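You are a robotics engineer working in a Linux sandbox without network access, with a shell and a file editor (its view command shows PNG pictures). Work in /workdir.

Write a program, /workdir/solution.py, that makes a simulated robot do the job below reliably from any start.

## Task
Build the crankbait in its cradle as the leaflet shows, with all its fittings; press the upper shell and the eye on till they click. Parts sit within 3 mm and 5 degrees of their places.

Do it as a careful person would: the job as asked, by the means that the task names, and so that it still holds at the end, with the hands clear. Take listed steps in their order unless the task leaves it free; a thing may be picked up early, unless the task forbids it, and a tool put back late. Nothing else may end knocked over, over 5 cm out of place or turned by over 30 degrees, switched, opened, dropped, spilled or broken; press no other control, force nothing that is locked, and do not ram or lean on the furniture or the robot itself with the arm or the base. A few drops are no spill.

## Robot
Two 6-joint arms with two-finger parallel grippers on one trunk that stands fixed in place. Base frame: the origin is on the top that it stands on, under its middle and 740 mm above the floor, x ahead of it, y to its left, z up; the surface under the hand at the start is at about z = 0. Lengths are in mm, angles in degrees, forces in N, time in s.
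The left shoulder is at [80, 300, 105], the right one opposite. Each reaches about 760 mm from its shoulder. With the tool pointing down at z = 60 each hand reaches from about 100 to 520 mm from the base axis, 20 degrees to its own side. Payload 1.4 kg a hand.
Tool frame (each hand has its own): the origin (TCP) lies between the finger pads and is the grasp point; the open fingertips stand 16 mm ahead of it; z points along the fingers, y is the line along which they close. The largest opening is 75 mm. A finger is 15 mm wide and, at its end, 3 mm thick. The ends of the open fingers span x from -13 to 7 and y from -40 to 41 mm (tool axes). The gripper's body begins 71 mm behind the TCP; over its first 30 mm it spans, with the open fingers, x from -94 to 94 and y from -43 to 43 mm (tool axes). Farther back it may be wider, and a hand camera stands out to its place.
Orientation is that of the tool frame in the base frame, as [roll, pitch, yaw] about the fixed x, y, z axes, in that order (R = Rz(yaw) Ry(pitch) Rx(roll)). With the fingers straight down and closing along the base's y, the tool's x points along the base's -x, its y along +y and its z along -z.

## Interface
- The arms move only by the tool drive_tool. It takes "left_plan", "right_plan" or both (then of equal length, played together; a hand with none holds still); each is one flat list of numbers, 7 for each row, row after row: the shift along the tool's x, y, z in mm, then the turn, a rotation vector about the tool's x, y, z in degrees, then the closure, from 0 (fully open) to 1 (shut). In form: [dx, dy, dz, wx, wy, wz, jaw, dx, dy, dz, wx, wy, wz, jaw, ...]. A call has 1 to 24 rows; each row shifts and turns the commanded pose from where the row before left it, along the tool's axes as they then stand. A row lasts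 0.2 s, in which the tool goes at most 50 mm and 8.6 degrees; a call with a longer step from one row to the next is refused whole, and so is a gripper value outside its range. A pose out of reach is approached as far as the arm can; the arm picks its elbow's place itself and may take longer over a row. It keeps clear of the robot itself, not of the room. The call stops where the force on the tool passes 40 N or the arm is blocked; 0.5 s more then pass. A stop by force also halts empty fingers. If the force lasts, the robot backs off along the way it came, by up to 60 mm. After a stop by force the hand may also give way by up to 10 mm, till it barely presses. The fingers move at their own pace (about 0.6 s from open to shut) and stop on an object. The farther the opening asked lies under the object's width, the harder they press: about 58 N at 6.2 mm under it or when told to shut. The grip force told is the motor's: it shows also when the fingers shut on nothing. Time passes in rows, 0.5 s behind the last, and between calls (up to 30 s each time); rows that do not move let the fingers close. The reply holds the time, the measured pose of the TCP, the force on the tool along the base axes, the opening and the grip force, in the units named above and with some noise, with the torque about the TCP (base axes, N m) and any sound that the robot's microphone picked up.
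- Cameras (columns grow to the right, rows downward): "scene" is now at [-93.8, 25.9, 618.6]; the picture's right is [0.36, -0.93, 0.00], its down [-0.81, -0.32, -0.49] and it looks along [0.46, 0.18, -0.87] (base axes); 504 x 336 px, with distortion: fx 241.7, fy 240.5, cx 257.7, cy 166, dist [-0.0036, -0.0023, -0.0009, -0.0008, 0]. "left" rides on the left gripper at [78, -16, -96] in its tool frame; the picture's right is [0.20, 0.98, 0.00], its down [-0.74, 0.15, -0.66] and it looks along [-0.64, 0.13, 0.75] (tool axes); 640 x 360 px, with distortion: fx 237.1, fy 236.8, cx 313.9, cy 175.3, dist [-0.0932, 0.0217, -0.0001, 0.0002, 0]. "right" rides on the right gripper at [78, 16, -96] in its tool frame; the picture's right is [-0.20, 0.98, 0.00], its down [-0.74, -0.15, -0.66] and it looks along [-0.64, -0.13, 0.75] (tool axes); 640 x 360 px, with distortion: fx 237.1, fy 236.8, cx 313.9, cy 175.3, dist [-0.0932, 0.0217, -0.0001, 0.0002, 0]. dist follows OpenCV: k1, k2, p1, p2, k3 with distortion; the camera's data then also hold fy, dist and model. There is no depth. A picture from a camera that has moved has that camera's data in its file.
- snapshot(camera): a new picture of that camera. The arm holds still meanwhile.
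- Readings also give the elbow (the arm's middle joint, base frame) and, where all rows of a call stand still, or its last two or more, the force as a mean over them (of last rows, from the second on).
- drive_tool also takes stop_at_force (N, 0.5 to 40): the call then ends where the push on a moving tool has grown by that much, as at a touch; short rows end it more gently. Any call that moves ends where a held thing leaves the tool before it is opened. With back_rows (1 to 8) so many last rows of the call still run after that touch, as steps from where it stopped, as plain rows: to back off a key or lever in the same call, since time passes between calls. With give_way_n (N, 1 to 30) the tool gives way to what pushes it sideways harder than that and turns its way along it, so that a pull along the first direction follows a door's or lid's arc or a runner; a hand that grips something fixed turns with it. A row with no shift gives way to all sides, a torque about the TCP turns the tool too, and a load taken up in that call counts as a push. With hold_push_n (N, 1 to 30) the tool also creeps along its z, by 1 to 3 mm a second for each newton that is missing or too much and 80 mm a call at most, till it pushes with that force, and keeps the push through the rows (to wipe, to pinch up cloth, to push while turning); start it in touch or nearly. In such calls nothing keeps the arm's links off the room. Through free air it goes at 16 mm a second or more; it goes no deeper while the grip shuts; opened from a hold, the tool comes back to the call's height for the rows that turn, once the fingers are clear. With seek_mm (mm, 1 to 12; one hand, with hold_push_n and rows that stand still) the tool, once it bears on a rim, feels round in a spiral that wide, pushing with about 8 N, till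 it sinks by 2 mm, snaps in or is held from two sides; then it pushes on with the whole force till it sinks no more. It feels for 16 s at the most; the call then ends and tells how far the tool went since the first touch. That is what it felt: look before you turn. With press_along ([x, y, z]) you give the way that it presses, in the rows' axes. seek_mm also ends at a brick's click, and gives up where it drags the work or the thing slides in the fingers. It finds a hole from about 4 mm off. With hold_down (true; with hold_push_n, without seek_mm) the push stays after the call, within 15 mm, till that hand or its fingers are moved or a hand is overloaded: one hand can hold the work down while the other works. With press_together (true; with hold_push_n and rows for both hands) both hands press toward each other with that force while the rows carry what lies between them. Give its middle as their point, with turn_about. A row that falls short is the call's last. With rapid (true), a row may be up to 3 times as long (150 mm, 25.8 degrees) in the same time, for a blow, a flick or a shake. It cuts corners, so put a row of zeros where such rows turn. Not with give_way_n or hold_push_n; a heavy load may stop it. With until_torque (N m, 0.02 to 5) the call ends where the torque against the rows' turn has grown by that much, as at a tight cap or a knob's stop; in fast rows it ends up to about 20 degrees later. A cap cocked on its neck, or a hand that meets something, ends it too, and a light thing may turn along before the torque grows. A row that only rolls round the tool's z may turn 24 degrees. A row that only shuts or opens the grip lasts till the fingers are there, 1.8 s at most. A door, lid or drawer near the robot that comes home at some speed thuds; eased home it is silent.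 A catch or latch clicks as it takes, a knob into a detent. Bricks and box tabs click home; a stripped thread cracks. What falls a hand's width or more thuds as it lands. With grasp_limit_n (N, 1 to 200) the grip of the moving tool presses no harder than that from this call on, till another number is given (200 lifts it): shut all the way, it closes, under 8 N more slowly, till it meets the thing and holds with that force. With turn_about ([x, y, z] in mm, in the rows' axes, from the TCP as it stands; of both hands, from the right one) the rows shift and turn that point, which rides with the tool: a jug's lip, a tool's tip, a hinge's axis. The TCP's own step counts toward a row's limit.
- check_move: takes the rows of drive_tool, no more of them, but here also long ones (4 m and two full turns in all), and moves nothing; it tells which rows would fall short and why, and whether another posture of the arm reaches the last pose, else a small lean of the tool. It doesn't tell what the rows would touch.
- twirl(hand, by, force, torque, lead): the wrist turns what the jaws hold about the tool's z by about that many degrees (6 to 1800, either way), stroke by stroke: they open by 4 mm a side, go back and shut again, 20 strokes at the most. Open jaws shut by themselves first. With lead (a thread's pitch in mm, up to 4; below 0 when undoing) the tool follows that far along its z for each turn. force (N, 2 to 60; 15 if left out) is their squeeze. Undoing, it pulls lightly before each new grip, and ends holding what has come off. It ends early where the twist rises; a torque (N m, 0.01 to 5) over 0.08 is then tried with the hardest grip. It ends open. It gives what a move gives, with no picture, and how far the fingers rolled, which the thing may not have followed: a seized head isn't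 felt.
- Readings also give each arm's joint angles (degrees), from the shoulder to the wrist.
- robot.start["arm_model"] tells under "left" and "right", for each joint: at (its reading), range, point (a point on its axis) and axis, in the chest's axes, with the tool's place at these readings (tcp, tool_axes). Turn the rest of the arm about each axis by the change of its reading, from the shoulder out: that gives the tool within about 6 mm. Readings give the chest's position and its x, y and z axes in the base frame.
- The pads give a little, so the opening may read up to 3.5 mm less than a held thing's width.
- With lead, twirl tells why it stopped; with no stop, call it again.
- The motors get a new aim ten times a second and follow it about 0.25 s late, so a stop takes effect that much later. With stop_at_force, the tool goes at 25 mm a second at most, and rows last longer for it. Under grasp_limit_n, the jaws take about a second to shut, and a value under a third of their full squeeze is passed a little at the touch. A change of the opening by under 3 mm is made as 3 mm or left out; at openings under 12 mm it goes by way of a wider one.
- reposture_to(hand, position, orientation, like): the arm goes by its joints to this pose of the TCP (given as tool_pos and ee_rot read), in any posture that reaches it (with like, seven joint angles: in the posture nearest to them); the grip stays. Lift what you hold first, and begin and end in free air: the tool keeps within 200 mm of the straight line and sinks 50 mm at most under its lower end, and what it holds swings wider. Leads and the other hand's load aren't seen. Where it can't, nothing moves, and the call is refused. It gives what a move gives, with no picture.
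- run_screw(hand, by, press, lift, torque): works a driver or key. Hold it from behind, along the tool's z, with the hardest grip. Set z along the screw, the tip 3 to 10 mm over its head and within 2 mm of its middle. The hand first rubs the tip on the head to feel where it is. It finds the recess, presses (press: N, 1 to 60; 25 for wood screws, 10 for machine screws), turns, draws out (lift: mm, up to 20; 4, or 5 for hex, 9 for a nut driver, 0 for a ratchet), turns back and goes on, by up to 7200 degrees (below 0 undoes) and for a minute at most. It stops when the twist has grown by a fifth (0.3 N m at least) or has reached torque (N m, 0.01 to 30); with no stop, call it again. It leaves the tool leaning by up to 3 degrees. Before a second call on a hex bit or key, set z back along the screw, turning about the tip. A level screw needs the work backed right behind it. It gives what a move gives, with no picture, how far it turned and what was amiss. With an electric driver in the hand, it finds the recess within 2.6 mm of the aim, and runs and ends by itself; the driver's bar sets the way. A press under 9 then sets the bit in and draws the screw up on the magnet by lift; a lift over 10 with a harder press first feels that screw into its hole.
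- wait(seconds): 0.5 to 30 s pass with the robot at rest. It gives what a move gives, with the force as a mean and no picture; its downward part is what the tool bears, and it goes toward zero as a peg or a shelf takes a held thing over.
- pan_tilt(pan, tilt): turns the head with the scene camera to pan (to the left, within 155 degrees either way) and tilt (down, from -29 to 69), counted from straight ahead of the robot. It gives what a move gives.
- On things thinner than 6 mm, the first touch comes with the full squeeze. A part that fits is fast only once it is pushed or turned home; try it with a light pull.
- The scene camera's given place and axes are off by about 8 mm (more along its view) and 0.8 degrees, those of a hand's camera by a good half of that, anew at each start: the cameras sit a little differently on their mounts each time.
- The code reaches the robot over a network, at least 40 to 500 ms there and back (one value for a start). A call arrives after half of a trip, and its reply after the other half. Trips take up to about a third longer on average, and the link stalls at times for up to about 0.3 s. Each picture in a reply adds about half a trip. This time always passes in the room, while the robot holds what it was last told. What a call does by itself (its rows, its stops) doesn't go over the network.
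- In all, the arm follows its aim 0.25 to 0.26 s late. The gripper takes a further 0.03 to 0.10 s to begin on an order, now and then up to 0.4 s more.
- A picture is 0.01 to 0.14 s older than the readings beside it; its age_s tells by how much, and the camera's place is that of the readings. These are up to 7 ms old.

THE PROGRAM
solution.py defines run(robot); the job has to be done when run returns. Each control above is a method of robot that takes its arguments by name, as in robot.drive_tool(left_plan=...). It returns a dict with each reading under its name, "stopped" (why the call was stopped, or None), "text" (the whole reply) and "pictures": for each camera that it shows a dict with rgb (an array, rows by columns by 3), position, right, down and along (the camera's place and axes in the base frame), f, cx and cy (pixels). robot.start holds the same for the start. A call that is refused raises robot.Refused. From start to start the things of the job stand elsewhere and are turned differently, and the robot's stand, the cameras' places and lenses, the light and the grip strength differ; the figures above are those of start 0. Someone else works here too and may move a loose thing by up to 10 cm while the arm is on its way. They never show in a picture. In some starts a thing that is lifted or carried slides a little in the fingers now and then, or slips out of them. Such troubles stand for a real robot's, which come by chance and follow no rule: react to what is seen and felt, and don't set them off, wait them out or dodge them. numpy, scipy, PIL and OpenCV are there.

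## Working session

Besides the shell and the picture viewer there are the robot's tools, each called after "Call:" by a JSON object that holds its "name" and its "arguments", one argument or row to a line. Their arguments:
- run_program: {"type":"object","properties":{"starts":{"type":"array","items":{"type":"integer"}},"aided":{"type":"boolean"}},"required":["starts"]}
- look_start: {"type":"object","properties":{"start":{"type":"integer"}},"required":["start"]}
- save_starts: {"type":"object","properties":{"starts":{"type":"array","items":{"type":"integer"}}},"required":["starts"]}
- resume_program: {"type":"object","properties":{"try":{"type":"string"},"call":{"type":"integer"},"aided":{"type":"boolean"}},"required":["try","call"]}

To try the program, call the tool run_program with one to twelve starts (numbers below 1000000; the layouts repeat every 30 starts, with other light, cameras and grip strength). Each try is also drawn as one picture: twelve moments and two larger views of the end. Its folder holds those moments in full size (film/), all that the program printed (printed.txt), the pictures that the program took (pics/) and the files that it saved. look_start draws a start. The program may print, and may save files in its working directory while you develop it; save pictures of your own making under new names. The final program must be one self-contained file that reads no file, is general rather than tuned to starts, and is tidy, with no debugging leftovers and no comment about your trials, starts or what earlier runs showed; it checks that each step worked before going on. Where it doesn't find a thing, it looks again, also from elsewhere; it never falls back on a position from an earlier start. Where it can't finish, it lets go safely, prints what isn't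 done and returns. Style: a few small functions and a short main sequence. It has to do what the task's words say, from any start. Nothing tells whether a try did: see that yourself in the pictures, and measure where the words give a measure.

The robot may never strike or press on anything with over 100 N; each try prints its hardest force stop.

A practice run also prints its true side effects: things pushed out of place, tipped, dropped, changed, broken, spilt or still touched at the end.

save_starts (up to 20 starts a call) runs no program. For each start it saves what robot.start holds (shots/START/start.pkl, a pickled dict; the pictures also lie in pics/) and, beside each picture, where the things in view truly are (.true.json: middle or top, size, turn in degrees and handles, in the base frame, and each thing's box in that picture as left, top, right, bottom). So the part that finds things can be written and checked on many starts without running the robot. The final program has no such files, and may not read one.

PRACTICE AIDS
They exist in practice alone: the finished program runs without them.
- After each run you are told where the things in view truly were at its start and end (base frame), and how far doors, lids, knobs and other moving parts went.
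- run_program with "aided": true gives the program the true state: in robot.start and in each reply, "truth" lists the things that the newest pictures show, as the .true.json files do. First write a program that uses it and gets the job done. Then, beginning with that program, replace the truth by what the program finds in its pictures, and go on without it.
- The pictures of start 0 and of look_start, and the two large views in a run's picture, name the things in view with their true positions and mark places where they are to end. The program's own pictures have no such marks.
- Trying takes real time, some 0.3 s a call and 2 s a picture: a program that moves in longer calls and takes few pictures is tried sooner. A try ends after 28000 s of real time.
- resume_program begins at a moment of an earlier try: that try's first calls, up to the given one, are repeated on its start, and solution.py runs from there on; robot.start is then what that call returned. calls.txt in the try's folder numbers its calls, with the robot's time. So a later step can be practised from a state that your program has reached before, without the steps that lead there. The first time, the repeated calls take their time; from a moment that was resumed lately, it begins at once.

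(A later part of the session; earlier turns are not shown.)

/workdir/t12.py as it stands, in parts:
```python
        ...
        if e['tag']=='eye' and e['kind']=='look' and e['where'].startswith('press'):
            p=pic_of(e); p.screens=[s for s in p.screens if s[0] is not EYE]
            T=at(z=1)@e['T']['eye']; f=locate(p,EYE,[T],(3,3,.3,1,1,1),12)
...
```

Call:
{"name": "run_program", "arguments": {
  "starts": [95,97,102,111,113,115,117,118,119,105,98,106],
  "aided": true
}}

```text
start 95: the program ran to its end; ended at 1114 s after 519 calls; force stops 0; side effects: none; picture: runs/027_start95/film.png
truly, at the start (base frame, mm): lure cradle middle [313.0, 184.0, 11.0], turned 87.0 degrees; lower lure shell middle [185.0, 517.0, 16.0], turned -107.0 degrees; ballast weight middle [310.0, 13.0, 10.0], turned -63.0 degrees; rattle capsule middle [356.0, -92.0, 22.0], turned 167.0 degrees; hook hanger middle [313.0, -44.0, 23.0], turned -93.0 degrees; ballast weight middle [471.0, 8.0, 10.0], turned -45.0 degrees; rattle capsule middle [470.0, -127.0, 22.0], turned -46.0 degrees; hook hanger middle [311.0, -94.0, 23.0], turned -93.0 degrees; diving lip middle [381.0, -63.0, 26.0], turned -93.0 degrees; tail fin middle [310.0, -161.0, 23.0], turned -93.0 degrees; upper lure shell middle [377.0, 463.0, 22.0], turned 76.0 degrees; lure eye middle [380.0, -159.0, 22.0], turned -93.0 degrees; lure fittings board middle [372.0, -114.0, 11.0], turned -93.0 degrees; lure shell board middle [288.0, 451.0, 9.0], turned -106.0 degrees; leaflet middle [606.0, 213.0, 133.0], turned -89.0 degrees; blue t-shirt middle [354.0, 687.0, 30.0], its own corners (two of the hem, then the upper outer ends) [[388.0, 800.0, 3.0], [296.0, 692.0, 2.0], [311.0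, 678.0, 14.0], [429.0, 726.0, 1.0]], the middle of its top edge [325.0, 624.0, 5.0], 19% lying open
truly, at the end (base frame, mm): lure cradle middle [313.0, 184.0, 11.0], turned 87.0 degrees; lower lure shell middle [312.0, 171.0, 20.0], turned 88.0 degrees; hook hanger middle [338.0, 152.0, 22.0], turned 88.0 degrees; hook hanger middle [335.0, 195.0, 22.0], turned 88.0 degrees; diving lip middle [336.0, 101.0, 24.0], turned -48.0 degrees; tail fin middle [315.0, 266.0, 22.0], turned 87.0 degrees; upper lure shell middle [312.0, 171.0, 31.0], turned 88.0 degrees; lure eye middle [306.0, 112.0, 40.0], turned -54.0 degrees
#64 lower shell; #96 weight 1; #134 weight 2; #170 rattle 1; aside #233 rattle 2; #271 hanger 1; aside #321 hanger 2; aside #371 lip; #396 fin; #422 upper shell;   #461  heard: snap
#462 eye; pres- pres-   #517  heard: snap
#519 cpu 244 rss ['298']

start 97: the program ran to its end; ended at 1380 s after 606 calls; force stops 0; side effects: none; picture: runs/027_start97/film.png
truly, at the start (base frame, mm): lure cradle middle [277.0, 186.0, 11.0], turned 0.0 degrees; lower lure shell middle [313.0, 498.0, 17.0], turned -13.0 degrees; ballast weight middle [335.0, -208.0, 22.0], turned -55.0 degrees; rattle capsule middle [295.0, -232.0, 22.0], turned 172.0 degrees; hook hanger middle [301.0, -67.0, 23.0], turned -122.0 degrees; ballast weight middle [421.0, -102.0, 10.0], turned -48.0 degrees; rattle capsule middle [385.0, -82.0, 10.0], turned -153.0 degrees; hook hanger middle [274.0, -109.0, 23.0], turned -122.0 degrees; diving lip middle [351.0, -115.0, 26.0], turned -122.0 degrees; tail fin middle [242.0, -167.0, 23.0], turned -122.0 degrees; upper lure shell middle [328.0, 336.0, 24.0], turned 81.0 degrees; lure eye middle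 [304.0, -199.0, 22.0], turned -122.0 degrees; lure shell board middle [309.0, 391.0, 9.0], turned -99.0 degrees; lure fittings board middle [319.0, -155.0, 11.0], turned -122.0 degrees; leaflet middle [578.0, 119.0, 133.0], turned -89.0 degrees; blue t-shirt middle [304.0, 637.0, 30.0], its own corners (two of the hem, then the upper outer ends) [[338.0, 750.0, 3.0], [246.0, 642.0, 2.0], [261.0, 628.0, 14.0], [379.0, 676.0, 1.0]], the middle of its top edge [275.0, 574.0, 5.0], 19% lying open
truly, at the end (base frame, mm): lure cradle middle [277.0, 186.0, 11.0], turned 0.0 degrees; lower lure shell middle [265.0, 186.0, 20.0], turned 1.0 degrees; hook hanger middle [246.0, 158.0, 22.0], turned 1.0 degrees; hook hanger middle [289.0, 164.0, 22.0], turned 2.0 degrees; diving lip middle [196.0, 158.0, 24.0], turned -132.0 degrees; tail fin middle [359.0, 188.0, 22.0], turned 3.0 degrees; upper lure shell middle [265.0, 186.0, 31.0], turned 1.0 degrees; lure eye middle [205.0, 188.0, 40.0], turned -103.0 degrees
#59 lower shell; #94 weight 1; #129 weight 2; #167 rattle 1; the rattle 1 is not where it was; trying again
aside no hand can move the rattle 1; trying again
work- #313 rattle 2; #349 hanger 1; hook- #394 hanger 2; #421 lip; #447 fin; #479 upper shell;   #522  heard: snap
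#523 eye; seat- work-   #604  heard: snap
#606 cpu 263 rss ['295']

start 102: the program ran to its end; ended at 1782 s after 754 calls; force stops 0; side effects: none; picture: runs/027_start102/film.png
truly, at the start (base frame, mm): lure cradle middle [287.0, 136.0, 11.0], turned 3.0 degrees; lower lure shell middle [309.0, 461.0, 22.0], turned -157.0 degrees; ballast weight middle [407.0, -159.0, 7.0], turned -176.0 degrees; rattle capsule middle [240.0, -53.0, 10.0], turned 89.0 degrees; hook hanger middle [311.0, 4.0, 23.0], turned -82.0 degrees; ballast weight middle [483.0, 15.0, 10.0], turned -146.0 degrees; rattle capsule middle [481.0, -86.0, 22.0], turned -135.0 degrees; hook hanger middle [319.0, -46.0, 23.0], turned -82.0 degrees; diving lip middle [381.0, -1.0, 26.0], turned -82.0 degrees; tail fin middle [331.0, -111.0, 23.0], turned -82.0 degrees; upper lure shell middle [516.0, 482.0, 18.0], turned 166.0 degrees; lure eye middle [399.0, -96.0, 22.0], turned -82.0 degrees; lure shell board middle [408.0, 455.0, 9.0], turned -89.0 degrees; leaflet middle [621.0, 186.0, 133.0], turned -90.0 degrees; lure fittings board middle [383.0, -53.0, 11.0], turned -82.0 degrees; blue t-shirt middle [354.0, 687.0, 30.0], its own corners (two of the hem, then the upper outer ends) [[388.0, 800.0, 3.0], [296.0, 692.0, 2.0], [311.0, 678.0, 14.0], [429.0, 726.0, 1.0]], the middle of its top edge [325.0, 624.0, 5.0], 19% lying open
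truly, at the end (base frame, mm): lure cradle middle [287.0, 136.0, 11.0], turned 3.0 degrees; lower lure shell middle [276.0, 136.0, 20.0], turned 3.0 degrees; hook hanger middle [258.0, 108.0, 22.0], turned 4.0 degrees; hook hanger middle [301.0, 115.0, 22.0], turned 3.0 degrees; diving lip middle [207.0, 104.0, 24.0], turned -130.0 degrees; tail fin middle [370.0, 141.0, 22.0], turned 4.0 degrees; upper lure shell middle [276.0, 136.0, 31.0], turned 3.0 degrees; lure eye middle [216.0, 136.0, 40.0], turned -169.0 degrees
#69 lower shell; #109 weight 1; #144 weight 2; #187 rattle 1; work- #239 rattle 2; #276 hanger 1; #301 hanger 2; #328 lip; hook- hook- hook- aside #381 lower shell; #387 lip; #419 fin; #444 upper shell; aside seat- seat- work- work- work- aside #575 lower shell; #579 weight 1; #583 weight 2; #587 rattle 1; #591 rattle 2; #595 hanger 1; #599 hanger 2; #605 lip; seat- #639 fin; #643 upper shell;   #689  heard: snap
#690 eye; pres- pres-   #752  heard: snap
#754 cpu 347 rss ['311']

start 111: the program ran to its end; ended at 1124 s after 559 calls; force stops 0; side effects: none; picture: runs/027_start111/film.png
truly, at the start (base frame, mm): lure cradle middle [315.0, 169.0, 11.0], turned -1.0 degrees; lower lure shell middle [187.0, 409.0, 17.0], turned -97.0 degrees; ballast weight middle [352.0, -189.0, 10.0], turned 147.0 degrees; rattle capsule middle [279.0, -1.0, 22.0], turned 113.0 degrees; hook hanger middle [247.0, 9.0, 23.0], turned -112.0 degrees; ballast weight middle [361.0, 18.0, 7.0], turned -20.0 degrees; rattle capsule middle [390.0, -92.0, 10.0], turned 76.0 degrees; hook hanger middle [228.0, -38.0, 23.0], turned -112.0 degrees; diving lip middle [304.0, -30.0, 26.0], turned -112.0 degrees; tail fin middle [206.0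, -100.0, 23.0], turned -112.0 degrees; upper lure shell middle [371.0, 402.0, 22.0], turned 100.0 degrees; lure shell board middle [304.0, 455.0, 9.0], turned -71.0 degrees; leaflet middle [587.0, 164.0, 133.0], turned -81.0 degrees; lure fittings board middle [280.0, -76.0, 11.0], turned -112.0 degrees; blue t-shirt middle [354.0, 687.0, 30.0], its own corners (two of the hem, then the upper outer ends) [[388.0, 800.0, 3.0], [296.0, 692.0, 2.0], [311.0, 678.0, 14.0], [429.0, 726.0, 1.0]], the middle of its top edge [325.0, 624.0, 5.0], 19% lying open
truly, at the end (base frame, mm): lure cradle middle [315.0, 169.0, 11.0], turned -1.0 degrees; lower lure shell middle [303.0, 169.0, 20.0], turned 0.0 degrees; hook hanger middle [283.0, 142.0, 22.0], turned -1.0 degrees; hook hanger middle [326.0, 146.0, 22.0], turned 0.0 degrees; diving lip middle [233.0, 142.0, 24.0], turned -134.0 degrees; tail fin middle [397.0, 169.0, 22.0], turned 2.0 degrees; upper lure shell middle [303.0, 169.0, 31.0], turned 0.0 degrees; lure eye middle [243.0, 173.0, 40.0], turned -164.0 degrees
#65 lower shell; aside #131 weight 1; #175 weight 2; aside #237 rattle 1; #277 rattle 2; work- work- #336 hanger 1; the hanger 1 is not where it was; trying again
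hook- hook- #396 hanger 2; #421 lip; #451 fin; #477 upper shell;   #523  heard: snap
#524 eye;   #557  heard: snap
#559 cpu 242 rss ['312']

start 113: the program ran to its end; ended at 1034 s after 474 calls; force stops 0; side effects: none; picture: runs/027_start113/film.png
truly, at the start (base frame, mm): lure cradle middle [332.0, 78.0, 11.0], turned 1.0 degrees; lower lure shell middle [233.0, 475.0, 28.0], turned -58.0 degrees; ballast weight middle [473.0, -130.0, 10.0], turned -70.0 degrees; rattle capsule middle [231.0, -14.0, 10.0], turned 93.0 degrees; hook hanger middle [273.0, -31.0, 23.0], turned -95.0 degrees; ballast weight middle [481.0, -46.0, 10.0], turned -52.0 degrees; rattle capsule middle [456.0, -192.0, 10.0], turned 96.0 degrees; hook hanger middle [269.0, -80.0, 23.0], turned -95.0 degrees; diving lip middle [340.0, -51.0, 26.0], turned -95.0 degrees; tail fin middle [266.0, -147.0, 23.0], turned -95.0 degrees; upper lure shell middle [344.0, 491.0, 25.0], turned -88.0 degrees; lure eye middle [336.0, -147.0, 22.0], turned -95.0 degrees; lure shell board middle [292.0, 452.0, 9.0], turned -74.0 degrees; lure fittings board middle [330.0, -102.0, 11.0], turned -95.0 degrees; leaflet middle [624.0, 192.0, 133.0], turned -92.0 degrees; blue t-shirt middle [354.0, 687.0, 30.0], its own corners (two of the hem, then the upper outer ends) [[388.0, 800.0, 3.0], [296.0, 692.0, 2.0], [311.0, 678.0, 14.0], [429.0, 726.0, 1.0]], the middle of its top edge [325.0, 624.0, 5.0], 19% lying open
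truly, at the end (base frame, mm): lure cradle middle [332.0, 78.0, 11.0], turned 1.0 degrees; lower lure shell middle [320.0, 78.0, 20.0], turned 2.0 degrees; hook hanger middle [302.0, 50.0, 22.0], turned 2.0 degrees; hook hanger middle [345.0, 56.0, 22.0], turned 2.0 degrees; diving lip middle [250.0, 49.0, 24.0], turned -134.0 degrees; tail fin middle [414.0, 81.0, 22.0], turned 2.0 degrees; upper lure shell middle [320.0, 78.0, 31.0], turned 2.0 degrees; lure eye middle [260.0, 80.0, 40.0], turned 152.0 degrees
#59 lower shell; #95 weight 1; #129 weight 2; #168 rattle 1; #211 rattle 2; #250 hanger 1; #273 hanger 2; hook- #312 lip; hook- #347 fin; #377 upper shell; seat-   #429  heard: snap
#430 eye;   #471  heard: snap
#474 cpu 184 rss ['242']

start 115: the program ran to its end; ended at 973 s after 455 calls; force stops 0; side effects: none; picture: runs/027_start115/film.png
truly, at the start (base frame, mm): lure cradle middle [353.0, 109.0, 11.0], turned -178.0 degrees; lower lure shell middle [232.0, 493.0, 17.0], turned 152.0 degrees; ballast weight middle [369.0, -163.0, 22.0], turned 30.0 degrees; ballast weight middle [472.0, -15.0, 10.0], turned 129.0 degrees; rattle capsule middle [419.0, 10.0, 10.0], turned 125.0 degrees; hook hanger middle [294.0, -74.0, 23.0], turned -90.0 degrees; diving lip middle [362.0, -39.0, 26.0], turned -90.0 degrees; tail fin middle [296.0, -141.0, 23.0], turned -90.0 degrees; upper lure shell middle [469.0, 519.0, 19.0], turned -160.0 degrees; lure eye middle [366.0, -135.0, 22.0], turned -90.0 degrees; lure shell board middle [374.0, 472.0, 9.0], turned -77.0 degrees; lure fittings board middle [356.0, -90.0, 11.0], turned -90.0 degrees; leaflet middle [604.0, 122.0, 133.0], turned -91.0 degrees; blue t-shirt middle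 [354.0, 687.0, 30.0], its own corners (two of the hem, then the upper outer ends) [[388.0, 800.0, 3.0], [296.0, 692.0, 2.0], [311.0, 678.0, 14.0], [429.0, 726.0, 1.0]], the middle of its top edge [325.0, 624.0, 5.0], 19% lying open
truly, at the end (base frame, mm): lure cradle middle [353.0, 109.0, 11.0], turned -178.0 degrees; lower lure shell middle [366.0, 109.0, 20.0], turned -177.0 degrees; hook hanger middle [383.0, 137.0, 22.0], turned -175.0 degrees; hook hanger middle [341.0, 130.0, 22.0], turned -177.0 degrees; diving lip middle [434.0, 139.0, 24.0], turned 48.0 degrees; tail fin middle [271.0, 105.0, 22.0], turned -177.0 degrees; upper lure shell middle [366.0, 109.0, 31.0], turned -177.0 degrees; lure eye middle [426.0, 108.0, 40.0], turned 77.0 degrees
#61 lower shell; #93 weight 1; work- #150 weight 2; #192 rattle 1; #226 rattle 2; #261 hanger 1; #286 hanger 2; #312 lip; #339 fin; #368 upper shell;   #413  heard: snap
#414 eye;   #453  heard: snap
#455 cpu 196 rss ['291']

start 117: the program ran to its end; ended at 1447 s after 632 calls; force stops 0; side effects: none; picture: runs/027_start117/film.png
truly, at the start (base frame, mm): lure cradle middle [307.0, 112.0, 11.0], turned -22.0 degrees; lower lure shell middle [231.0, 353.0, 20.0], turned -9.0 degrees; ballast weight middle [383.0, -14.0, 22.0], turned -144.0 degrees; rattle capsule middle [322.0, -193.0, 10.0], turned -55.0 degrees; hook hanger middle [274.0, -23.0, 23.0], turned -90.0 degrees; ballast weight middle [468.0, -61.0, 10.0], turned -18.0 degrees; rattle capsule middle [369.0, -50.0, 22.0], turned -26.0 degrees; hook hanger middle [274.0, -73.0, 23.0], turned -90.0 degrees; diving lip middle [342.0, -38.0, 26.0], turned -90.0 degrees; tail fin middle [277.0, -140.0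, 23.0], turned -90.0 degrees; upper lure shell middle [480.0, 466.0, 16.0], turned -17.0 degrees; lure eye middle [347.0, -134.0, 22.0], turned -90.0 degrees; lure shell board middle [346.0, 421.0, 9.0], turned -93.0 degrees; lure fittings board middle [337.0, -89.0, 11.0], turned -90.0 degrees; leaflet middle [625.0, 103.0, 133.0], turned -90.0 degrees; blue t-shirt middle [354.0, 687.0, 30.0], its own corners (two of the hem, then the upper outer ends) [[388.0, 800.0, 3.0], [296.0, 692.0, 2.0], [311.0, 678.0, 14.0], [429.0, 726.0, 1.0]], the middle of its top edge [325.0, 624.0, 5.0], 19% lying open
truly, at the end (base frame, mm): lure cradle middle [307.0, 112.0, 11.0], turned -22.0 degrees; lower lure shell middle [296.0, 118.0, 20.0], turned -23.0 degrees; hook hanger middle [268.0, 100.0, 22.0], turned -23.0 degrees; hook hanger middle [309.0, 88.0, 22.0], turned -23.0 degrees; diving lip middle [220.0, 119.0, 24.0], turned -156.0 degrees; tail fin middle [383.0, 81.0, 22.0], turned -23.0 degrees; upper lure shell middle [296.0, 118.0, 31.0], turned -23.0 degrees; lure eye middle [242.0, 144.0, 40.0], turned 162.0 degrees
#63 lower shell; #128 weight 1; #165 weight 2; #208 rattle 1; #289 rattle 2; #363 hanger 1; #386 hanger 2; #410 lip; #434 fin; #464 upper shell; work-   #518  heard: snap
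#519 eye; work- work- work- aside #588 upper shell; #588 eye;   #630  heard: snap
#632 cpu 318 rss ['324']

start 118: the program ran to its end; ended at 1171 s after 529 calls; force stops 0; side effects: none; picture: runs/027_start118/film.png
truly, at the start (base frame, mm): lure cradle middle [303.0, 110.0, 11.0], turned 155.0 degrees; lower lure shell middle [294.0, 426.0, 23.0], turned 148.0 degrees; ballast weight middle [427.0, -181.0, 7.0], turned -96.0 degrees; rattle capsule middle [256.0, -66.0, 22.0], turned 166.0 degrees; hook hanger middle [220.0, -87.0, 23.0], turned -74.0 degrees; ballast weight middle [265.0, -104.0, 22.0], turned -170.0 degrees; rattle capsule middle [485.0, -84.0, 10.0], turned 130.0 degrees; hook hanger middle [233.0, -135.0, 23.0], turned -74.0 degrees; diving lip middle [289.0, -83.0, 26.0], turned -74.0 degrees; tail fin middle [253.0, -198.0, 23.0], turned -74.0 degrees; upper lure shell middle [490.0, 484.0, 19.0], turned 170.0 degrees; lure shell board middle [391.0, 423.0, 9.0], turned -107.0 degrees; lure fittings board middle [297.0, -134.0, 11.0], turned -74.0 degrees; leaflet middle [626.0, 170.0, 133.0], turned -90.0 degrees; blue t-shirt middle [354.0, 687.0, 30.0], its own corners (two of the hem, then the upper outer ends) [[388.0, 800.0, 3.0], [296.0, 692.0, 2.0], [311.0, 678.0, 14.0], [429.0, 726.0, 1.0]], the middle of its top edge [325.0, 624.0, 5.0], 19% lying open
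truly, at the end (base frame, mm): lure cradle middle [303.0, 110.0, 11.0], turned 155.0 degrees; lower lure shell middle [314.0, 105.0, 20.0], turned 156.0 degrees; hook hanger middle [301.0, 134.0, 22.0], turned 156.0 degrees; diving lip middle [389.0, 100.0, 24.0], turned 20.0 degrees; tail fin middle [228.0, 143.0, 22.0], turned 156.0 degrees; upper lure shell middle [314.0, 105.0, 31.0], turned 156.0 degrees
#58 lower shell; #91 weight 1; aside #154 weight 2; work- #249 rattle 1; #290 rattle 2; #329 hanger 1; #355 hanger 2; #383 lip; #410 fin; #440 upper shell;   #486  heard: snap
#487 eye;   #526  heard: snap
#529 cpu 251 rss ['291']

start 119: the program ran to its end; ended at 1220 s after 534 calls; force stops 0; side effects: none; picture: runs/027_start119/film.png
truly, at the start (base frame, mm): lure cradle middle [317.0, 188.0, 11.0], turned 123.0 degrees; lower lure shell middle [324.0, 482.0, 28.0], turned 73.0 degrees; ballast weight middle [390.0, 6.0, 10.0], turned -88.0 degrees; rattle capsule middle [236.0, -31.0, 10.0], turned -59.0 degrees; hook hanger middle [296.0, -31.0, 23.0], turned -91.0 degrees; ballast weight middle [483.0, -95.0, 10.0], turned 17.0 degrees; rattle capsule middle [348.0, -107.0, 22.0], turned -139.0 degrees; hook hanger middle [295.0, -81.0, 23.0], turned -91.0 degrees; diving lip middle [364.0, -47.0, 26.0], turned -91.0 degrees; tail fin middle [297.0, -148.0, 23.0], turned -91.0 degrees; upper lure shell middle [506.0, 496.0, 13.0], turned -90.0 degrees; lure eye middle [367.0, -143.0, 22.0], turned -91.0 degrees; lure shell board middle [383.0, 443.0, 9.0], turned -87.0 degrees; lure fittings board middle [357.0, -98.0, 11.0], turned -91.0 degrees; leaflet middle [617.0, 172.0, 133.0], turned -88.0 degrees; blue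 t-shirt middle [354.0, 687.0, 30.0], its own corners (two of the hem, then the upper outer ends) [[388.0, 800.0, 3.0], [296.0, 692.0, 2.0], [311.0, 678.0, 14.0], [429.0, 726.0, 1.0]], the middle of its top edge [325.0, 624.0, 5.0], 19% lying open
truly, at the end (base frame, mm): lure cradle middle [317.0, 188.0, 11.0], turned 123.0 degrees; lower lure shell middle [323.0, 179.0, 20.0], turned 123.0 degrees; hook hanger middle [356.0, 178.0, 22.0], turned 123.0 degrees; hook hanger middle [329.0, 211.0, 22.0], turned 125.0 degrees; diving lip middle [384.0, 134.0, 24.0], turned -12.0 degrees; tail fin middle [271.0, 257.0, 22.0], turned 124.0 degrees; upper lure shell middle [323.0, 179.0, 31.0], turned 123.0 degrees; lure eye middle [353.0, 126.0, 40.0], turned 169.0 degrees
#65 lower shell; aside #123 weight 1; #163 weight 2; #195 rattle 1; #230 rattle 2; #270 hanger 1; hook- #306 hanger 2; #336 lip; #369 fin; aside #420 upper shell; aside   #488  heard: snap
#489 eye;   #532  heard: snap
#534 cpu 263 rss ['303']

start 105: the program ran to its end; ended at 2157 s after 850 calls; force stops 0; side effects: none; picture: runs/027_start105/film.png
truly, at the start (base frame, mm): lure cradle middle [382.0, 142.0, 11.0], turned 131.0 degrees; lower lure shell middle [154.0, 411.0, 16.0], turned -97.0 degrees; ballast weight middle [472.0, -118.0, 10.0], turned 177.0 degrees; rattle capsule middle [386.0, -74.0, 22.0], turned -63.0 degrees; hook hanger middle [272.0, -47.0, 23.0], turned -107.0 degrees; ballast weight middle [428.0, -85.0, 22.0], turned 168.0 degrees; hook hanger middle [258.0, -95.0, 23.0], turned -107.0 degrees; diving lip middle [333.0, -81.0, 26.0], turned -107.0 degrees; tail fin middle [241.0, -160.0, 23.0], turned -107.0 degrees; upper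 lure shell middle [348.0, 495.0, 23.0], turned 64.0 degrees; lure fittings board middle [313.0, -129.0, 11.0], turned -107.0 degrees; lure shell board middle [274.0, 452.0, 9.0], turned -95.0 degrees; leaflet middle [625.0, 147.0, 133.0], turned -92.0 degrees; blue t-shirt middle [354.0, 687.0, 30.0], its own corners (two of the hem, then the upper outer ends) [[388.0, 800.0, 3.0], [296.0, 692.0, 2.0], [311.0, 678.0, 14.0], [429.0, 726.0, 1.0]], the middle of its top edge [325.0, 624.0, 5.0], 19% lying open
truly, at the end (base frame, mm): lure cradle middle [382.0, 142.0, 11.0], turned 131.0 degrees; lower lure shell middle [391.0, 133.0, 20.0], turned 131.0 degrees; diving lip middle [457.0, 98.0, 24.0], turned -3.0 degrees; tail fin middle [328.0, 204.0, 22.0], turned 133.0 degrees; upper lure shell middle [391.0, 133.0, 31.0], turned 131.0 degrees; lure eye middle [427.0, 85.0, 40.0], turned -104.0 degrees; leaflet middle [625.0, 147.0, 133.0], turned -92.0 degrees; lure fittings board middle [313.0, -129.0, 11.0], turned -107.0 degrees; lure shell board middle [274.0, 452.0, 9.0], turned -95.0 degrees
#68 lower shell;   #84 (left hand): the held thing left the tool; 
the lower shell slipped out; trying again
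#122 weight 1; #169 weight 2; #206 rattle 1; #248 rattle 2; #280 hanger 1; #308 hanger 2; #335 lip; #362 fin; aside #409 upper shell; aside work-   #493  heard: snap
#494 eye; the fingers missed the eye; trying again
aside aside the eye is not where it was; trying again
seat- the eye is not to be found; trying again
seat- seat- seat- cap
#850 cpu 450 rss ['326']

start 98: the program ran to its end; ended at 1402 s after 588 calls; force stops 0; side effects: none; picture: runs/027_start98/film.png
truly, at the start (base frame, mm): lure cradle middle [325.0, 256.0, 11.0], turned -179.0 degrees; lower lure shell middle [163.0, 494.0, 16.0], turned -107.0 degrees; ballast weight middle [383.0, -67.0, 22.0], turned 169.0 degrees; rattle capsule middle [466.0, -41.0, 10.0], turned -180.0 degrees; hook hanger middle [286.0, -14.0, 23.0], turned -92.0 degrees; ballast weight middle [343.0, -182.0, 10.0], turned -170.0 degrees; rattle capsule middle [230.0, -77.0, 5.0], turned -132.0 degrees; hook hanger middle [284.0, -64.0, 23.0], turned -92.0 degrees; diving lip middle [354.0, -32.0, 26.0], turned -92.0 degrees; tail fin middle [284.0, -131.0, 23.0], turned -92.0 degrees; upper lure shell middle [360.0, 422.0, 21.0], turned -65.0 degrees; lure eye middle [354.0, -128.0, 22.0], turned -92.0 degrees; lure shell board middle [280.0, 463.0, 9.0], turned -109.0 degrees; lure fittings board middle [346.0, -83.0, 11.0], turned -92.0 degrees; leaflet middle [620.0, 106.0, 133.0], turned -89.0 degrees; blue t-shirt middle [354.0, 687.0, 30.0], its own corners (two of the hem, then the upper outer ends) [[388.0, 800.0, 3.0], [296.0, 692.0, 2.0], [311.0, 678.0, 14.0], [429.0, 726.0, 1.0]], the middle of its top edge [325.0, 624.0, 5.0], 19% lying open
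truly, at the end (base frame, mm): lure cradle middle [325.0, 256.0, 11.0], turned -179.0 degrees; lower lure shell middle [336.0, 256.0, 20.0], turned -178.0 degrees; hook hanger middle [354.0, 284.0, 22.0], turned -177.0 degrees; hook hanger middle [311.0, 278.0, 22.0], turned -178.0 degrees; diving lip middle [405.0, 286.0, 24.0], turned 48.0 degrees; tail fin middle [242.0, 252.0, 22.0], turned -178.0 degrees; upper lure shell middle [336.0, 256.0, 31.0], turned -177.0 degrees; lure eye middle [397.0, 255.0, 40.0], turned 78.0 degrees
#69 lower shell; #101 weight 1; work- work- #170 weight 2; #206 rattle 1; work- work- work- work- aside #279 lower shell; #283 rattle 1; #318 rattle 2; work- #374 hanger 1; #398 hanger 2; #426 lip; #457 fin; aside #504 upper shell;   #549  heard: snap
#550 eye;   #586  heard: snap
#588 cpu 222 rss ['317']

start 106: the program ran to its end; ended at 1184 s after 509 calls; force stops 0; side effects: none; picture: runs/027_start106/film.png
truly, at the start (base frame, mm): lure cradle middle [322.0, 125.0, 11.0], turned -83.0 degrees; lower lure shell middle [218.0, 463.0, 18.0], turned 171.0 degrees; ballast weight middle [400.0, -201.0, 22.0], turned 103.0 degrees; rattle capsule middle [235.0, -134.0, 10.0], turned -58.0 degrees; hook hanger middle [294.0, -74.0, 23.0], turned -90.0 degrees; ballast weight middle [365.0, -155.0, 22.0], turned -26.0 degrees; rattle capsule middle [478.0, -243.0, 10.0], turned 106.0 degrees; hook hanger middle [294.0, -124.0, 23.0], turned -90.0 degrees; diving lip middle [362.0, -89.0, 26.0], turned -90.0 degrees; tail fin middle [296.0, -191.0, 23.0], turned -90.0 degrees; upper lure shell middle [463.0, 452.0, 17.0], turned 34.0 degrees; lure eye middle [366.0, -185.0, 22.0], turned -90.0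 degrees; lure shell board middle [345.0, 420.0, 9.0], turned -99.0 degrees; lure fittings board middle [356.0, -140.0, 11.0], turned -90.0 degrees; leaflet middle [605.0, 81.0, 133.0], turned -88.0 degrees; blue t-shirt middle [354.0, 637.0, 30.0], its own corners (two of the hem, then the upper outer ends) [[388.0, 750.0, 3.0], [296.0, 642.0, 2.0], [311.0, 628.0, 14.0], [429.0, 676.0, 1.0]], the middle of its top edge [325.0, 574.0, 5.0], 19% lying open
truly, at the end (base frame, mm): lure cradle middle [322.0, 125.0, 11.0], turned -83.0 degrees; lower lure shell middle [321.0, 137.0, 20.0], turned -82.0 degrees; hook hanger middle [291.0, 153.0, 22.0], turned -82.0 degrees; hook hanger middle [302.0, 110.0, 22.0], turned -82.0 degrees; diving lip middle [285.0, 204.0, 24.0], turned 142.0 degrees; tail fin middle [333.0, 44.0, 22.0], turned -83.0 degrees; upper lure shell middle [321.0, 137.0, 31.0], turned -82.0 degrees; lure eye middle [317.0, 197.0, 40.0], turned 159.0 degrees
#65 lower shell; work- #113 weight 1; #160 weight 2; #201 rattle 1; #236 rattle 2; #274 hanger 1; #298 hanger 2; #333 lip; aside #386 fin; hook- #420 upper shell;   #466  heard: snap
#467 eye;   #507  heard: snap
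#509 cpu 212 rss ['245']
```

```bash
cd /workdir; sed -i 's/02\[4-6\]/027/; s/if s\[0\] is not EYE/if s[0] is not EYE/' t12.py && python t12.py | cut -c1-200; python lv.py 027_start105 494 700 | cut -c1-170 | head -80
```

```text
7 102 728 r lean -10 mid-eye [ 2.9 -0.5  8.5] seen [-1.  -1.4] 0.43  [-1.5  2.1 -9.2] 16 [ -2.2   3.6 -12. ] 24 [ -2.7   5.3 -17.4] 28 [ -2.7   5.3 -17.4] 29False
7 102 739 r lean -15 mid-eye [ 1.7  1.6 12.7] seen [-2.6 -1.6] 0.80  [ -1.7  -1.2 -14.1] 14 [ -3.   -3.  -17.6] 24 [ -2.8  -1.3 -23.3] 29 [ -2.8  -1.3 -23.3] 27False
7 102 750 l lean -5 mid-eye [4.4 0.6 8.8] seen [ 4.5 -4.5] 0.27  [-0.6  1.2 -9.2] 18 [ -0.9   1.5 -10.9] 28True 
7 106 506 l lean -5 mid-eye [3.7 0.9 7.8] seen [2.9 1.3] 0.15  [-0.1  0.1 -8.6] 18True 
7 111 556 l lean -5 mid-eye [ 1.2 -1.   8.8] seen [0. 0.] 0.00  [ 1.   1.1 -9. ] 19True 
7 113 470 r lean -5 mid-eye [4.7 0.7 7.9] seen [0. 0.] 0.00  [-2.4  1.3 -8.9] 16True 
7 115 452 l lean -5 mid-eye [ 3.6 -0.4  7.6] seen [1.8 0.4] 0.45  [-2.1 -1.8 -9. ] 16True 
7 117 629 l lean -5 mid-eye [ 4.5 -0.6  9.4] seen [-4.3 -7.6] 0.18  [-1.8 -0.1 -9. ] 20True 
7 118 524 r lean -15 mid-eye [ 2.1 -1.2 10.4] seen [ 0.6 -1.6] 0.53  [ -2.9   1.4 -12.4] 16 [ -3.7   1.6 -17.2] 25True 
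7 119 531 l lean -5 mid-eye [3.9 1.8 6.6] seen [-2.4  0.8] 0.43  [-0.9  0.2 -7.7] 18True 
7 95 492 r lean -15 mid-eye [2.2 0.8 9.4] seen [-0.7 -0.1] 0.62  [-0.5 -3.5 -9.7] 15 [ -1.   -6.2 -14. ] 24 [ -1.6  -7.4 -18.8] 29 [ -1.6  -7.4 -18.8] 28False
7 95 504 r lean -20 mid-eye [ 1.2  0.8 11. ] seen [5.  3.6] 0.34  [ -1.8   0.6 -11.8] 17 [ -1.2   0.1 -15.4] 25 [ -2.    0.7 -20.8] 29 [ -2.    0.7 -20.9] 30False
7 95 516 l lean -5 mid-eye [ 4.7 -1.2  8.8] seen [0. 0.] 0.00  [-1.7  0.8 -9.1] 18True 
7 97 603 l lean -5 mid-eye [ 4.7 -1.3  8.5] seen [ 4.3 -3.6] 0.27  [-2.4 -0.1 -8.9] 17True 
7 98 585 l lean -5 mid-eye [4.3 0.1 7.9] seen [-0.2  1.1] 0.86  [-1.6 -0.4 -9.2] 17True 
  >> press True (0, 0)
#498 eye refit<pick<advance l tip [ 316.8 -166.4   69.3] o24.2 F0.6 b fit [ 307.7 -170.3   18. ] y178.4 t0.0 s0.91 n96 true [310, -175, 22] y-107 t0
#501 eye refit<pick<advance l tip [ 314.7 -168.5   37.8] o24.2 F-0.3 b fit [ 308.  -170.2   18. ] y178.9 t0.0 s0.96 n96 true [310, -175, 22] y-107 t0
#511 eye view<examine<find l tip [ 283.1 -171.6   83.2] o12.5 F0.1 b fit [ 277.8 -169.4   20.6] y10.9 t88.9 s0.54 n87 true [282, -174, 16] y-79 t180
#513 eye view<examine<find l tip [ 265.8 -153.2   69.5] o12.5 F-0.6 b fit [ 277.4 -169.6   16. ] y-57.4 t89.8 s0.55 n70 true [282, -174, 16] y-79 t180
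#517 eye refit<pick<advance r tip [ 286.  -170.    55.5] o24.2 F0.8 cb fit [ 276.9 -169.9   18. ] y151.4 t90.0 s0.50 n74 true [282, -174, 16] y-79 t180
#519 eye refit<pick<advance r tip [ 276.9 -168.3   32.7] o24.2 F-0.2 b fit [ 277.2 -170.1   18. ] y157.1 t90.0 s0.51 n74 true [282, -174, 16] y-79 t180
#521 eye refit<pick<advance r tip [ 278.6 -170.    32.9] o24.2 F-0.5 cb fit [ 277.8 -170.2   18. ] y172.6 t90.0 s0.46 n74 true [282, -174, 16] y-79 t180
#524 eye pick<advance<advance r tip [ 279.  -170.3   15.4] o10.5 F0.7 b 
#526 eye track<pick<advance r tip [ 279.8 -169.8   49.9] o10.5 F1.2 cb fit [ 278.6 -170.    53. ] y-172.0 t113.4 s0.96 n27 true [283, -174, 50] y-78 t180
#528 eye track<set_down<g r tip [132.5  -4.5  22.9] o10.5 F-0.3 b fit [131.5  -5.   26.4] y-148.6 t116.5 s0.96 n28 true [136, -8, 23] y-55 t179
#530 eye track<set_down<g r tip [130.2   0.2   7.9] o10.5 F-0.2 b fit [129.3  -0.   10.7] y-149.8 t115.8 s0.91 n26 true [133, -3, 9] y-55 t180
  >> set_down 
#536 eye view<examine<find r tip [157.4  -2.5  64. ] o22.6 F0.8 cbu fit [323.7 188.4  30. ] y0.0 t90.0 s0.00 n0 true [133, -4, 4] y-56 t180
#538 eye view<examine<find r tip [147.  -12.   70.5] o22.6 F0.6 cu fit [134.4  -4.2   5.8] y-79.1 t91.1 s0.67 n70 true [133, -4, 4] y-56 t180
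#540 eye view<examine<find r tip [160.2  82.2  55.1] o22.6 F-2.0  fit [134.   -2.7   4.3] y-55.9 t94.0 s0.55 n74 true [133, -4, 4] y-56 t180
#543 eye refit<pick<advance r tip [127.7   2.4  35.6] o22.6 F-0.3 b fit [129.5  -1.6   4. ] y-135.5 t100.1 s0.64 n70 true [133, -4, 4] y-56 t180
#545 eye refit<pick<advance r tip [133.1   0.9  18.3] o22.6 F-0.4 b fit [129.2  -1.1   4.1] y-134.5 t100.1 s0.65 n70 true [133, -4, 4] y-56 t180
#548 eye pick<advance<advance r tip [132.2   3.    2.8] o10.5 F2.6 b 
#550 eye track<pick<advance r tip [132.3   2.9  38.5] o10.5 F-0.4 b fit [129.2  -0.4  39.9] y-137.3 t99.9 s1.00 n27 true [132, -3, 40] y-56 t180
#552 eye track<set_down<g r tip [190.2   4.8  22.2] o10.5 F1.3 cb fit [186.3   2.1  22.8] y-150.4 t90.7 s1.00 n27 true [189, -1, 23] y-67 t171
#554 eye track<set_down<g r tip [194.4   1.6  10.3] o10.5 F0.0 cb fit [190.5  -0.9  10.8] y-23.8 t89.9 s0.99 n27 true [194, -5, 11] y-69 t170
  >> set_down 
#560 eye view<examine<find r tip [215.1  -9.8  64.7] o22.6 F-0.2 cbu fit [413.8 115.1  38.8] y-121.1 t90.2 s0.29 n55 true [194, -6, 4] y-69 t180
#562 eye view<examine<find r tip [205.4 -11.8  68.2] o22.6 F-1.0 cu fit [195.3  -9.4   8.7] y171.2 t89.7 s0.64 n70 true [194, -6, 4] y-69 t180
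#564 eye view<examine<find r tip [228.   78.5  55.8] o22.6 F-1.5 c fit [194.3  -4.9   4.4] y-65.6 t98.3 s0.70 n74 true [194, -6, 4] y-69 t180
#569 eye refit<pick<advance l tip [195.6  -6.4  48.6] o24.6 F1.4 cb fit [192.6  -1.1   6. ] y-53.0 t90.0 s0.42 n96 true [194, -6, 4] y-69 t180
#572 eye view<examine<find l tip [204.1   2.4  67.1] o24.6 F-1.1 cb fit [189.8  -3.2   4.2] y-147.9 t95.7 s0.68 n74 true [194, -6, 4] y-69 t180
#575 eye view<examine<find l tip [204.4   0.6  60.5] o24.6 F0.3 b fit [189.3  -3.5   5.3] y-144.9 t94.6 s0.50 n106 true [194, -6, 4] y-69 t180
#578 eye refit<pick<advance l tip [192.3  -2.4  40.4] o24.6 F-0.8 b fit [192.5  -2.   -0. ] y-104.5 t0.0 s0.66 n96 true [194, -6, 4] y-69 t180
#580 eye refit<pick<advance l tip [191.8   0.1  19.9] o24.6 F0.5 b fit [192.8  -2.1  -0. ] y-104.4 t0.0 s0.66 n96 true [194, -6, 4] y-69 t180
#583 eye pick<advance<advance l tip [192.5   0.9   3.6] o10.5 F-1.1 b 
#585 eye track<pick<advance l tip [192.4   1.2  37.2] o10.5 F-0.4 b fit [190.8  -3.3  34.8] y-104.3 t24.4 s0.67 n58 true [193, -6, 38] y-69 t180
#587 eye track<hover<insert l tip [423.6  92.6  68.8] o10.5 F-1.8 cu fit [421.1  90.7  64.6] y-138.5 t7.0 s0.40 n49 true [424, 87, 69] y-104 t179
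#589 eye watch<line_up<work_in l tip [426.9  90.8  44.2] o10.5 F-1.2 cu 
#592 eye watch<work_in<g l tip [427.1  90.7  40.8] o10.5 F0.2 cu 
  >> work_in True [0.1 0.1 3.1] q [ 40.  31.  83.  64. 100. -94.]
#597 eye view<seated<g l tip [433.8  90.1  71.1] o22.6 F-0.6 cbu 
#599 eye view<seated<g l tip [423.6  82.6  93.6] o22.6 F0.4 cbu fit [425.3  88.9  34.4] y131.5 t3.3 s0.33 n159 true [427, 85, 40] y-104 t180
#601 eye view<seated<g l tip [429.4  -1.5  83.3] o22.6 F1.1 cbu fit [425.4  89.2  34.6] y131.2 t1.5 s0.28 n281 true [427, 85, 40] y-104 t180
  >> seated False
#603 eye view<examine<find l tip [407.8  73.4  91.2] o22.6 F1.0 cbu fit [421.6  91.1  49.4] y45.6 t89.9 s0.10 n106 true [427, 85, 40] y-104 t180
#605 eye view<examine<find l tip [430.4  88.7  72.9] o22.6 F1.0 cbu fit [416.  118.2  43.8] y103.0 t90.0 s0.24 n70 true [427, 85, 40] y-104 t180
#607 eye view<survey<take_stock l tip [272.6 -12.8 162.8] o22.6 F0.4 cb 
#609 eye view<survey<take_stock l tip [342.1 423.1 159.9] o22.6 F-0.2  
#611 eye view<survey<take_stock l tip [419.2 119.6 162.7] o22.6 F-1.6 cbu 
#613 eye view<survey<take_stock l tip [434.5 570.5 163.5] o22.6 F-2.6  
#615 eye view<survey<take_stock l tip [125.7  70.3 162.3] o22.6 F1.5 cblu 
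#617 eye view<survey<take_stock l tip [ 50.9 619.2 169.7] o22.6 F-1.4  
#619 eye view<survey<take_stock l tip [211.1 247.   90.4] o22.6 F0.5 cu 
#622 eye view<survey<take_stock l tip [500.7 210.5 163.5] o22.6 F-2.0 cu 
#626 eye view<survey<take_stock r tip [ 443.5 -266.8  167.3] o22.6 F1.0 b 
#628 eye view<survey<take_stock r tip [ 212.7 -369.8  107.7] o22.6 F0.3  
#630 eye view<survey<take_stock r tip [  84.3 -163.5  116.5] o22.6 F-1.6 b fit [428.2  77.3  37.4] y73.5 t89.9 s0.06 n37 true [427, 85, 40] y-104 t180
#633 eye view<survey<take_stock r tip [ 468.8 -207.7  165.7] o22.6 F-1.6 b 
#637 eye view<examine<find l tip [407.6 195.7  70.5] o22.6 F1.0 cu fit [370.1 167.5  46. ] y92.5 t89.1 s0.26 n74
#640 eye view<examine<find l tip [399.8 183.   83. ] o22.6 F-1.8 cu fit [423.7  89.3  43.6] y-120.3 t92.5 s0.50 n95 true [427, 85, 40] y-104 t180
#642 eye view<examine<find l tip [379.4 255.9  66.6] o22.6 F-0.1 cu fit [416.7 122.6  40.1] y66.0 t89.9 s0.20 n52 true [427, 85, 40] y-104 t180
#644 eye view<examine<find l tip [400.6 189.3  89.7] o22.6 F-2.0 cu fit [394.7 172.4  29.6] y-2.0 t13.3 s0.53 n80
#647 eye refit<pick<advance l tip [393.5 173.3  68.2] o22.6 F-0.1 cu fit [392.1 171.8  29. ] y57.6 t13.3 s0.01 n69 true [427, 85, 40] y-104 t180
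#650 eye view<examine<find l tip [401.7 193.7  64.2] o22.6 F0.4 cu fit [390.8 172.4  30. ] y0.0 t90.0 s0.00 n0
#652 eye view<examine<find l tip [394.3 180.3  92.5] o22.6 F-1.2 cbu fit [351.  193.1  41.7] y57.3 t83.4 s0.26 n106 true [427, 85, 40] y-104 t180
#655 eye view<examine<find l tip [452.7 204.2  55.4] o22.6 F0.3 cu fit [385.4 174.   30. ] y0.0 t90.0 s0.00 n0
#657 eye view<examine<find l tip [397.1 172.9  93.5] o22.6 F0.2 cu fit [419.3 117.2  43.5] y-160.2 t90.1 s0.28 n74 true [427, 85, 40] y-104 t180
#659 eye view<survey<take_stock l tip [324.7  32.6 156.3] o22.6 F1.6 cb 
#661 eye view<survey<take_stock l tip [209.4 458.3 162.9] o22.6 F1.6 cu 
#664 eye view<survey<take_stock l tip [441.8 509.6 162.4] o22.6 F0.1  
#666 eye view<survey<take_stock l tip [439.  235.2 163.9] o22.6 F0.4 cu 
#668 eye view<survey<take_stock l tip [176.4 429.6 105.2] o22.6 F1.5  
#670 eye view<survey<take_stock l tip [ 91.1 474.8 123.4] o22.6 F0.8  
#672 eye view<survey<take_stock l tip [212.6 164.2 157.5] o22.6 F-1.0 cb 
#674 eye view<survey<take_stock l tip [505.5 365.7 162.8] o22.6 F0.0  
#676 eye view<survey<take_stock l tip [170.9 153.6 101.3] o22.6 F-0.4 cbu 
#678 eye view<survey<take_stock l tip [ 96.1   4.  161. ] o22.6 F-1.6 b 
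#680 eye view<survey<take_stock l tip [354.2 600.4 163.2] o22.6 F-2.3  
#682 eye view<survey<take_stock l tip [411.2 144.1 165.3] o22.6 F1.8 cbu 
#686 eye view<survey<take_stock r tip [ 416.8 -299.7  173.9] o22.6 F2.4 b 
#688 eye view<survey<take_stock r tip [ 216.3 -354.8  101.4] o22.6 F0.9  
#690 eye view<survey<take_stock r tip [ 514.7 -217.4  122.5] o22.6 F-0.9 b 
#692 eye view<survey<take_stock r tip [ 134.2 -114.    91.9] o22.6 F1.0 cbu fit [413.6  74.8  16. ] y0.0 t90.0 s0.00 n0 true [427, 85, 40] y-104 t180
```

```bash
cd /workdir && wc -l src/*.py && ls runs | tail -14
```

```text
   77 src/a_geo.py
  101 src/b_shape.py
  141 src/c_models.py
  217 src/d_fit.py
  285 src/e_arm.py
  162 src/f_parts.py
  107 src/g_bench.py
  173 src/h_plan.py
  342 src/i_find.py
  315 src/j_skills.py
  109 src/z_main.py
 2029 total
026_start77
026_start79
027_start102
027_start105
027_start106
027_start111
027_start113
027_start115
027_start117
027_start118
027_start119
027_start95
027_start97
027_start98
```

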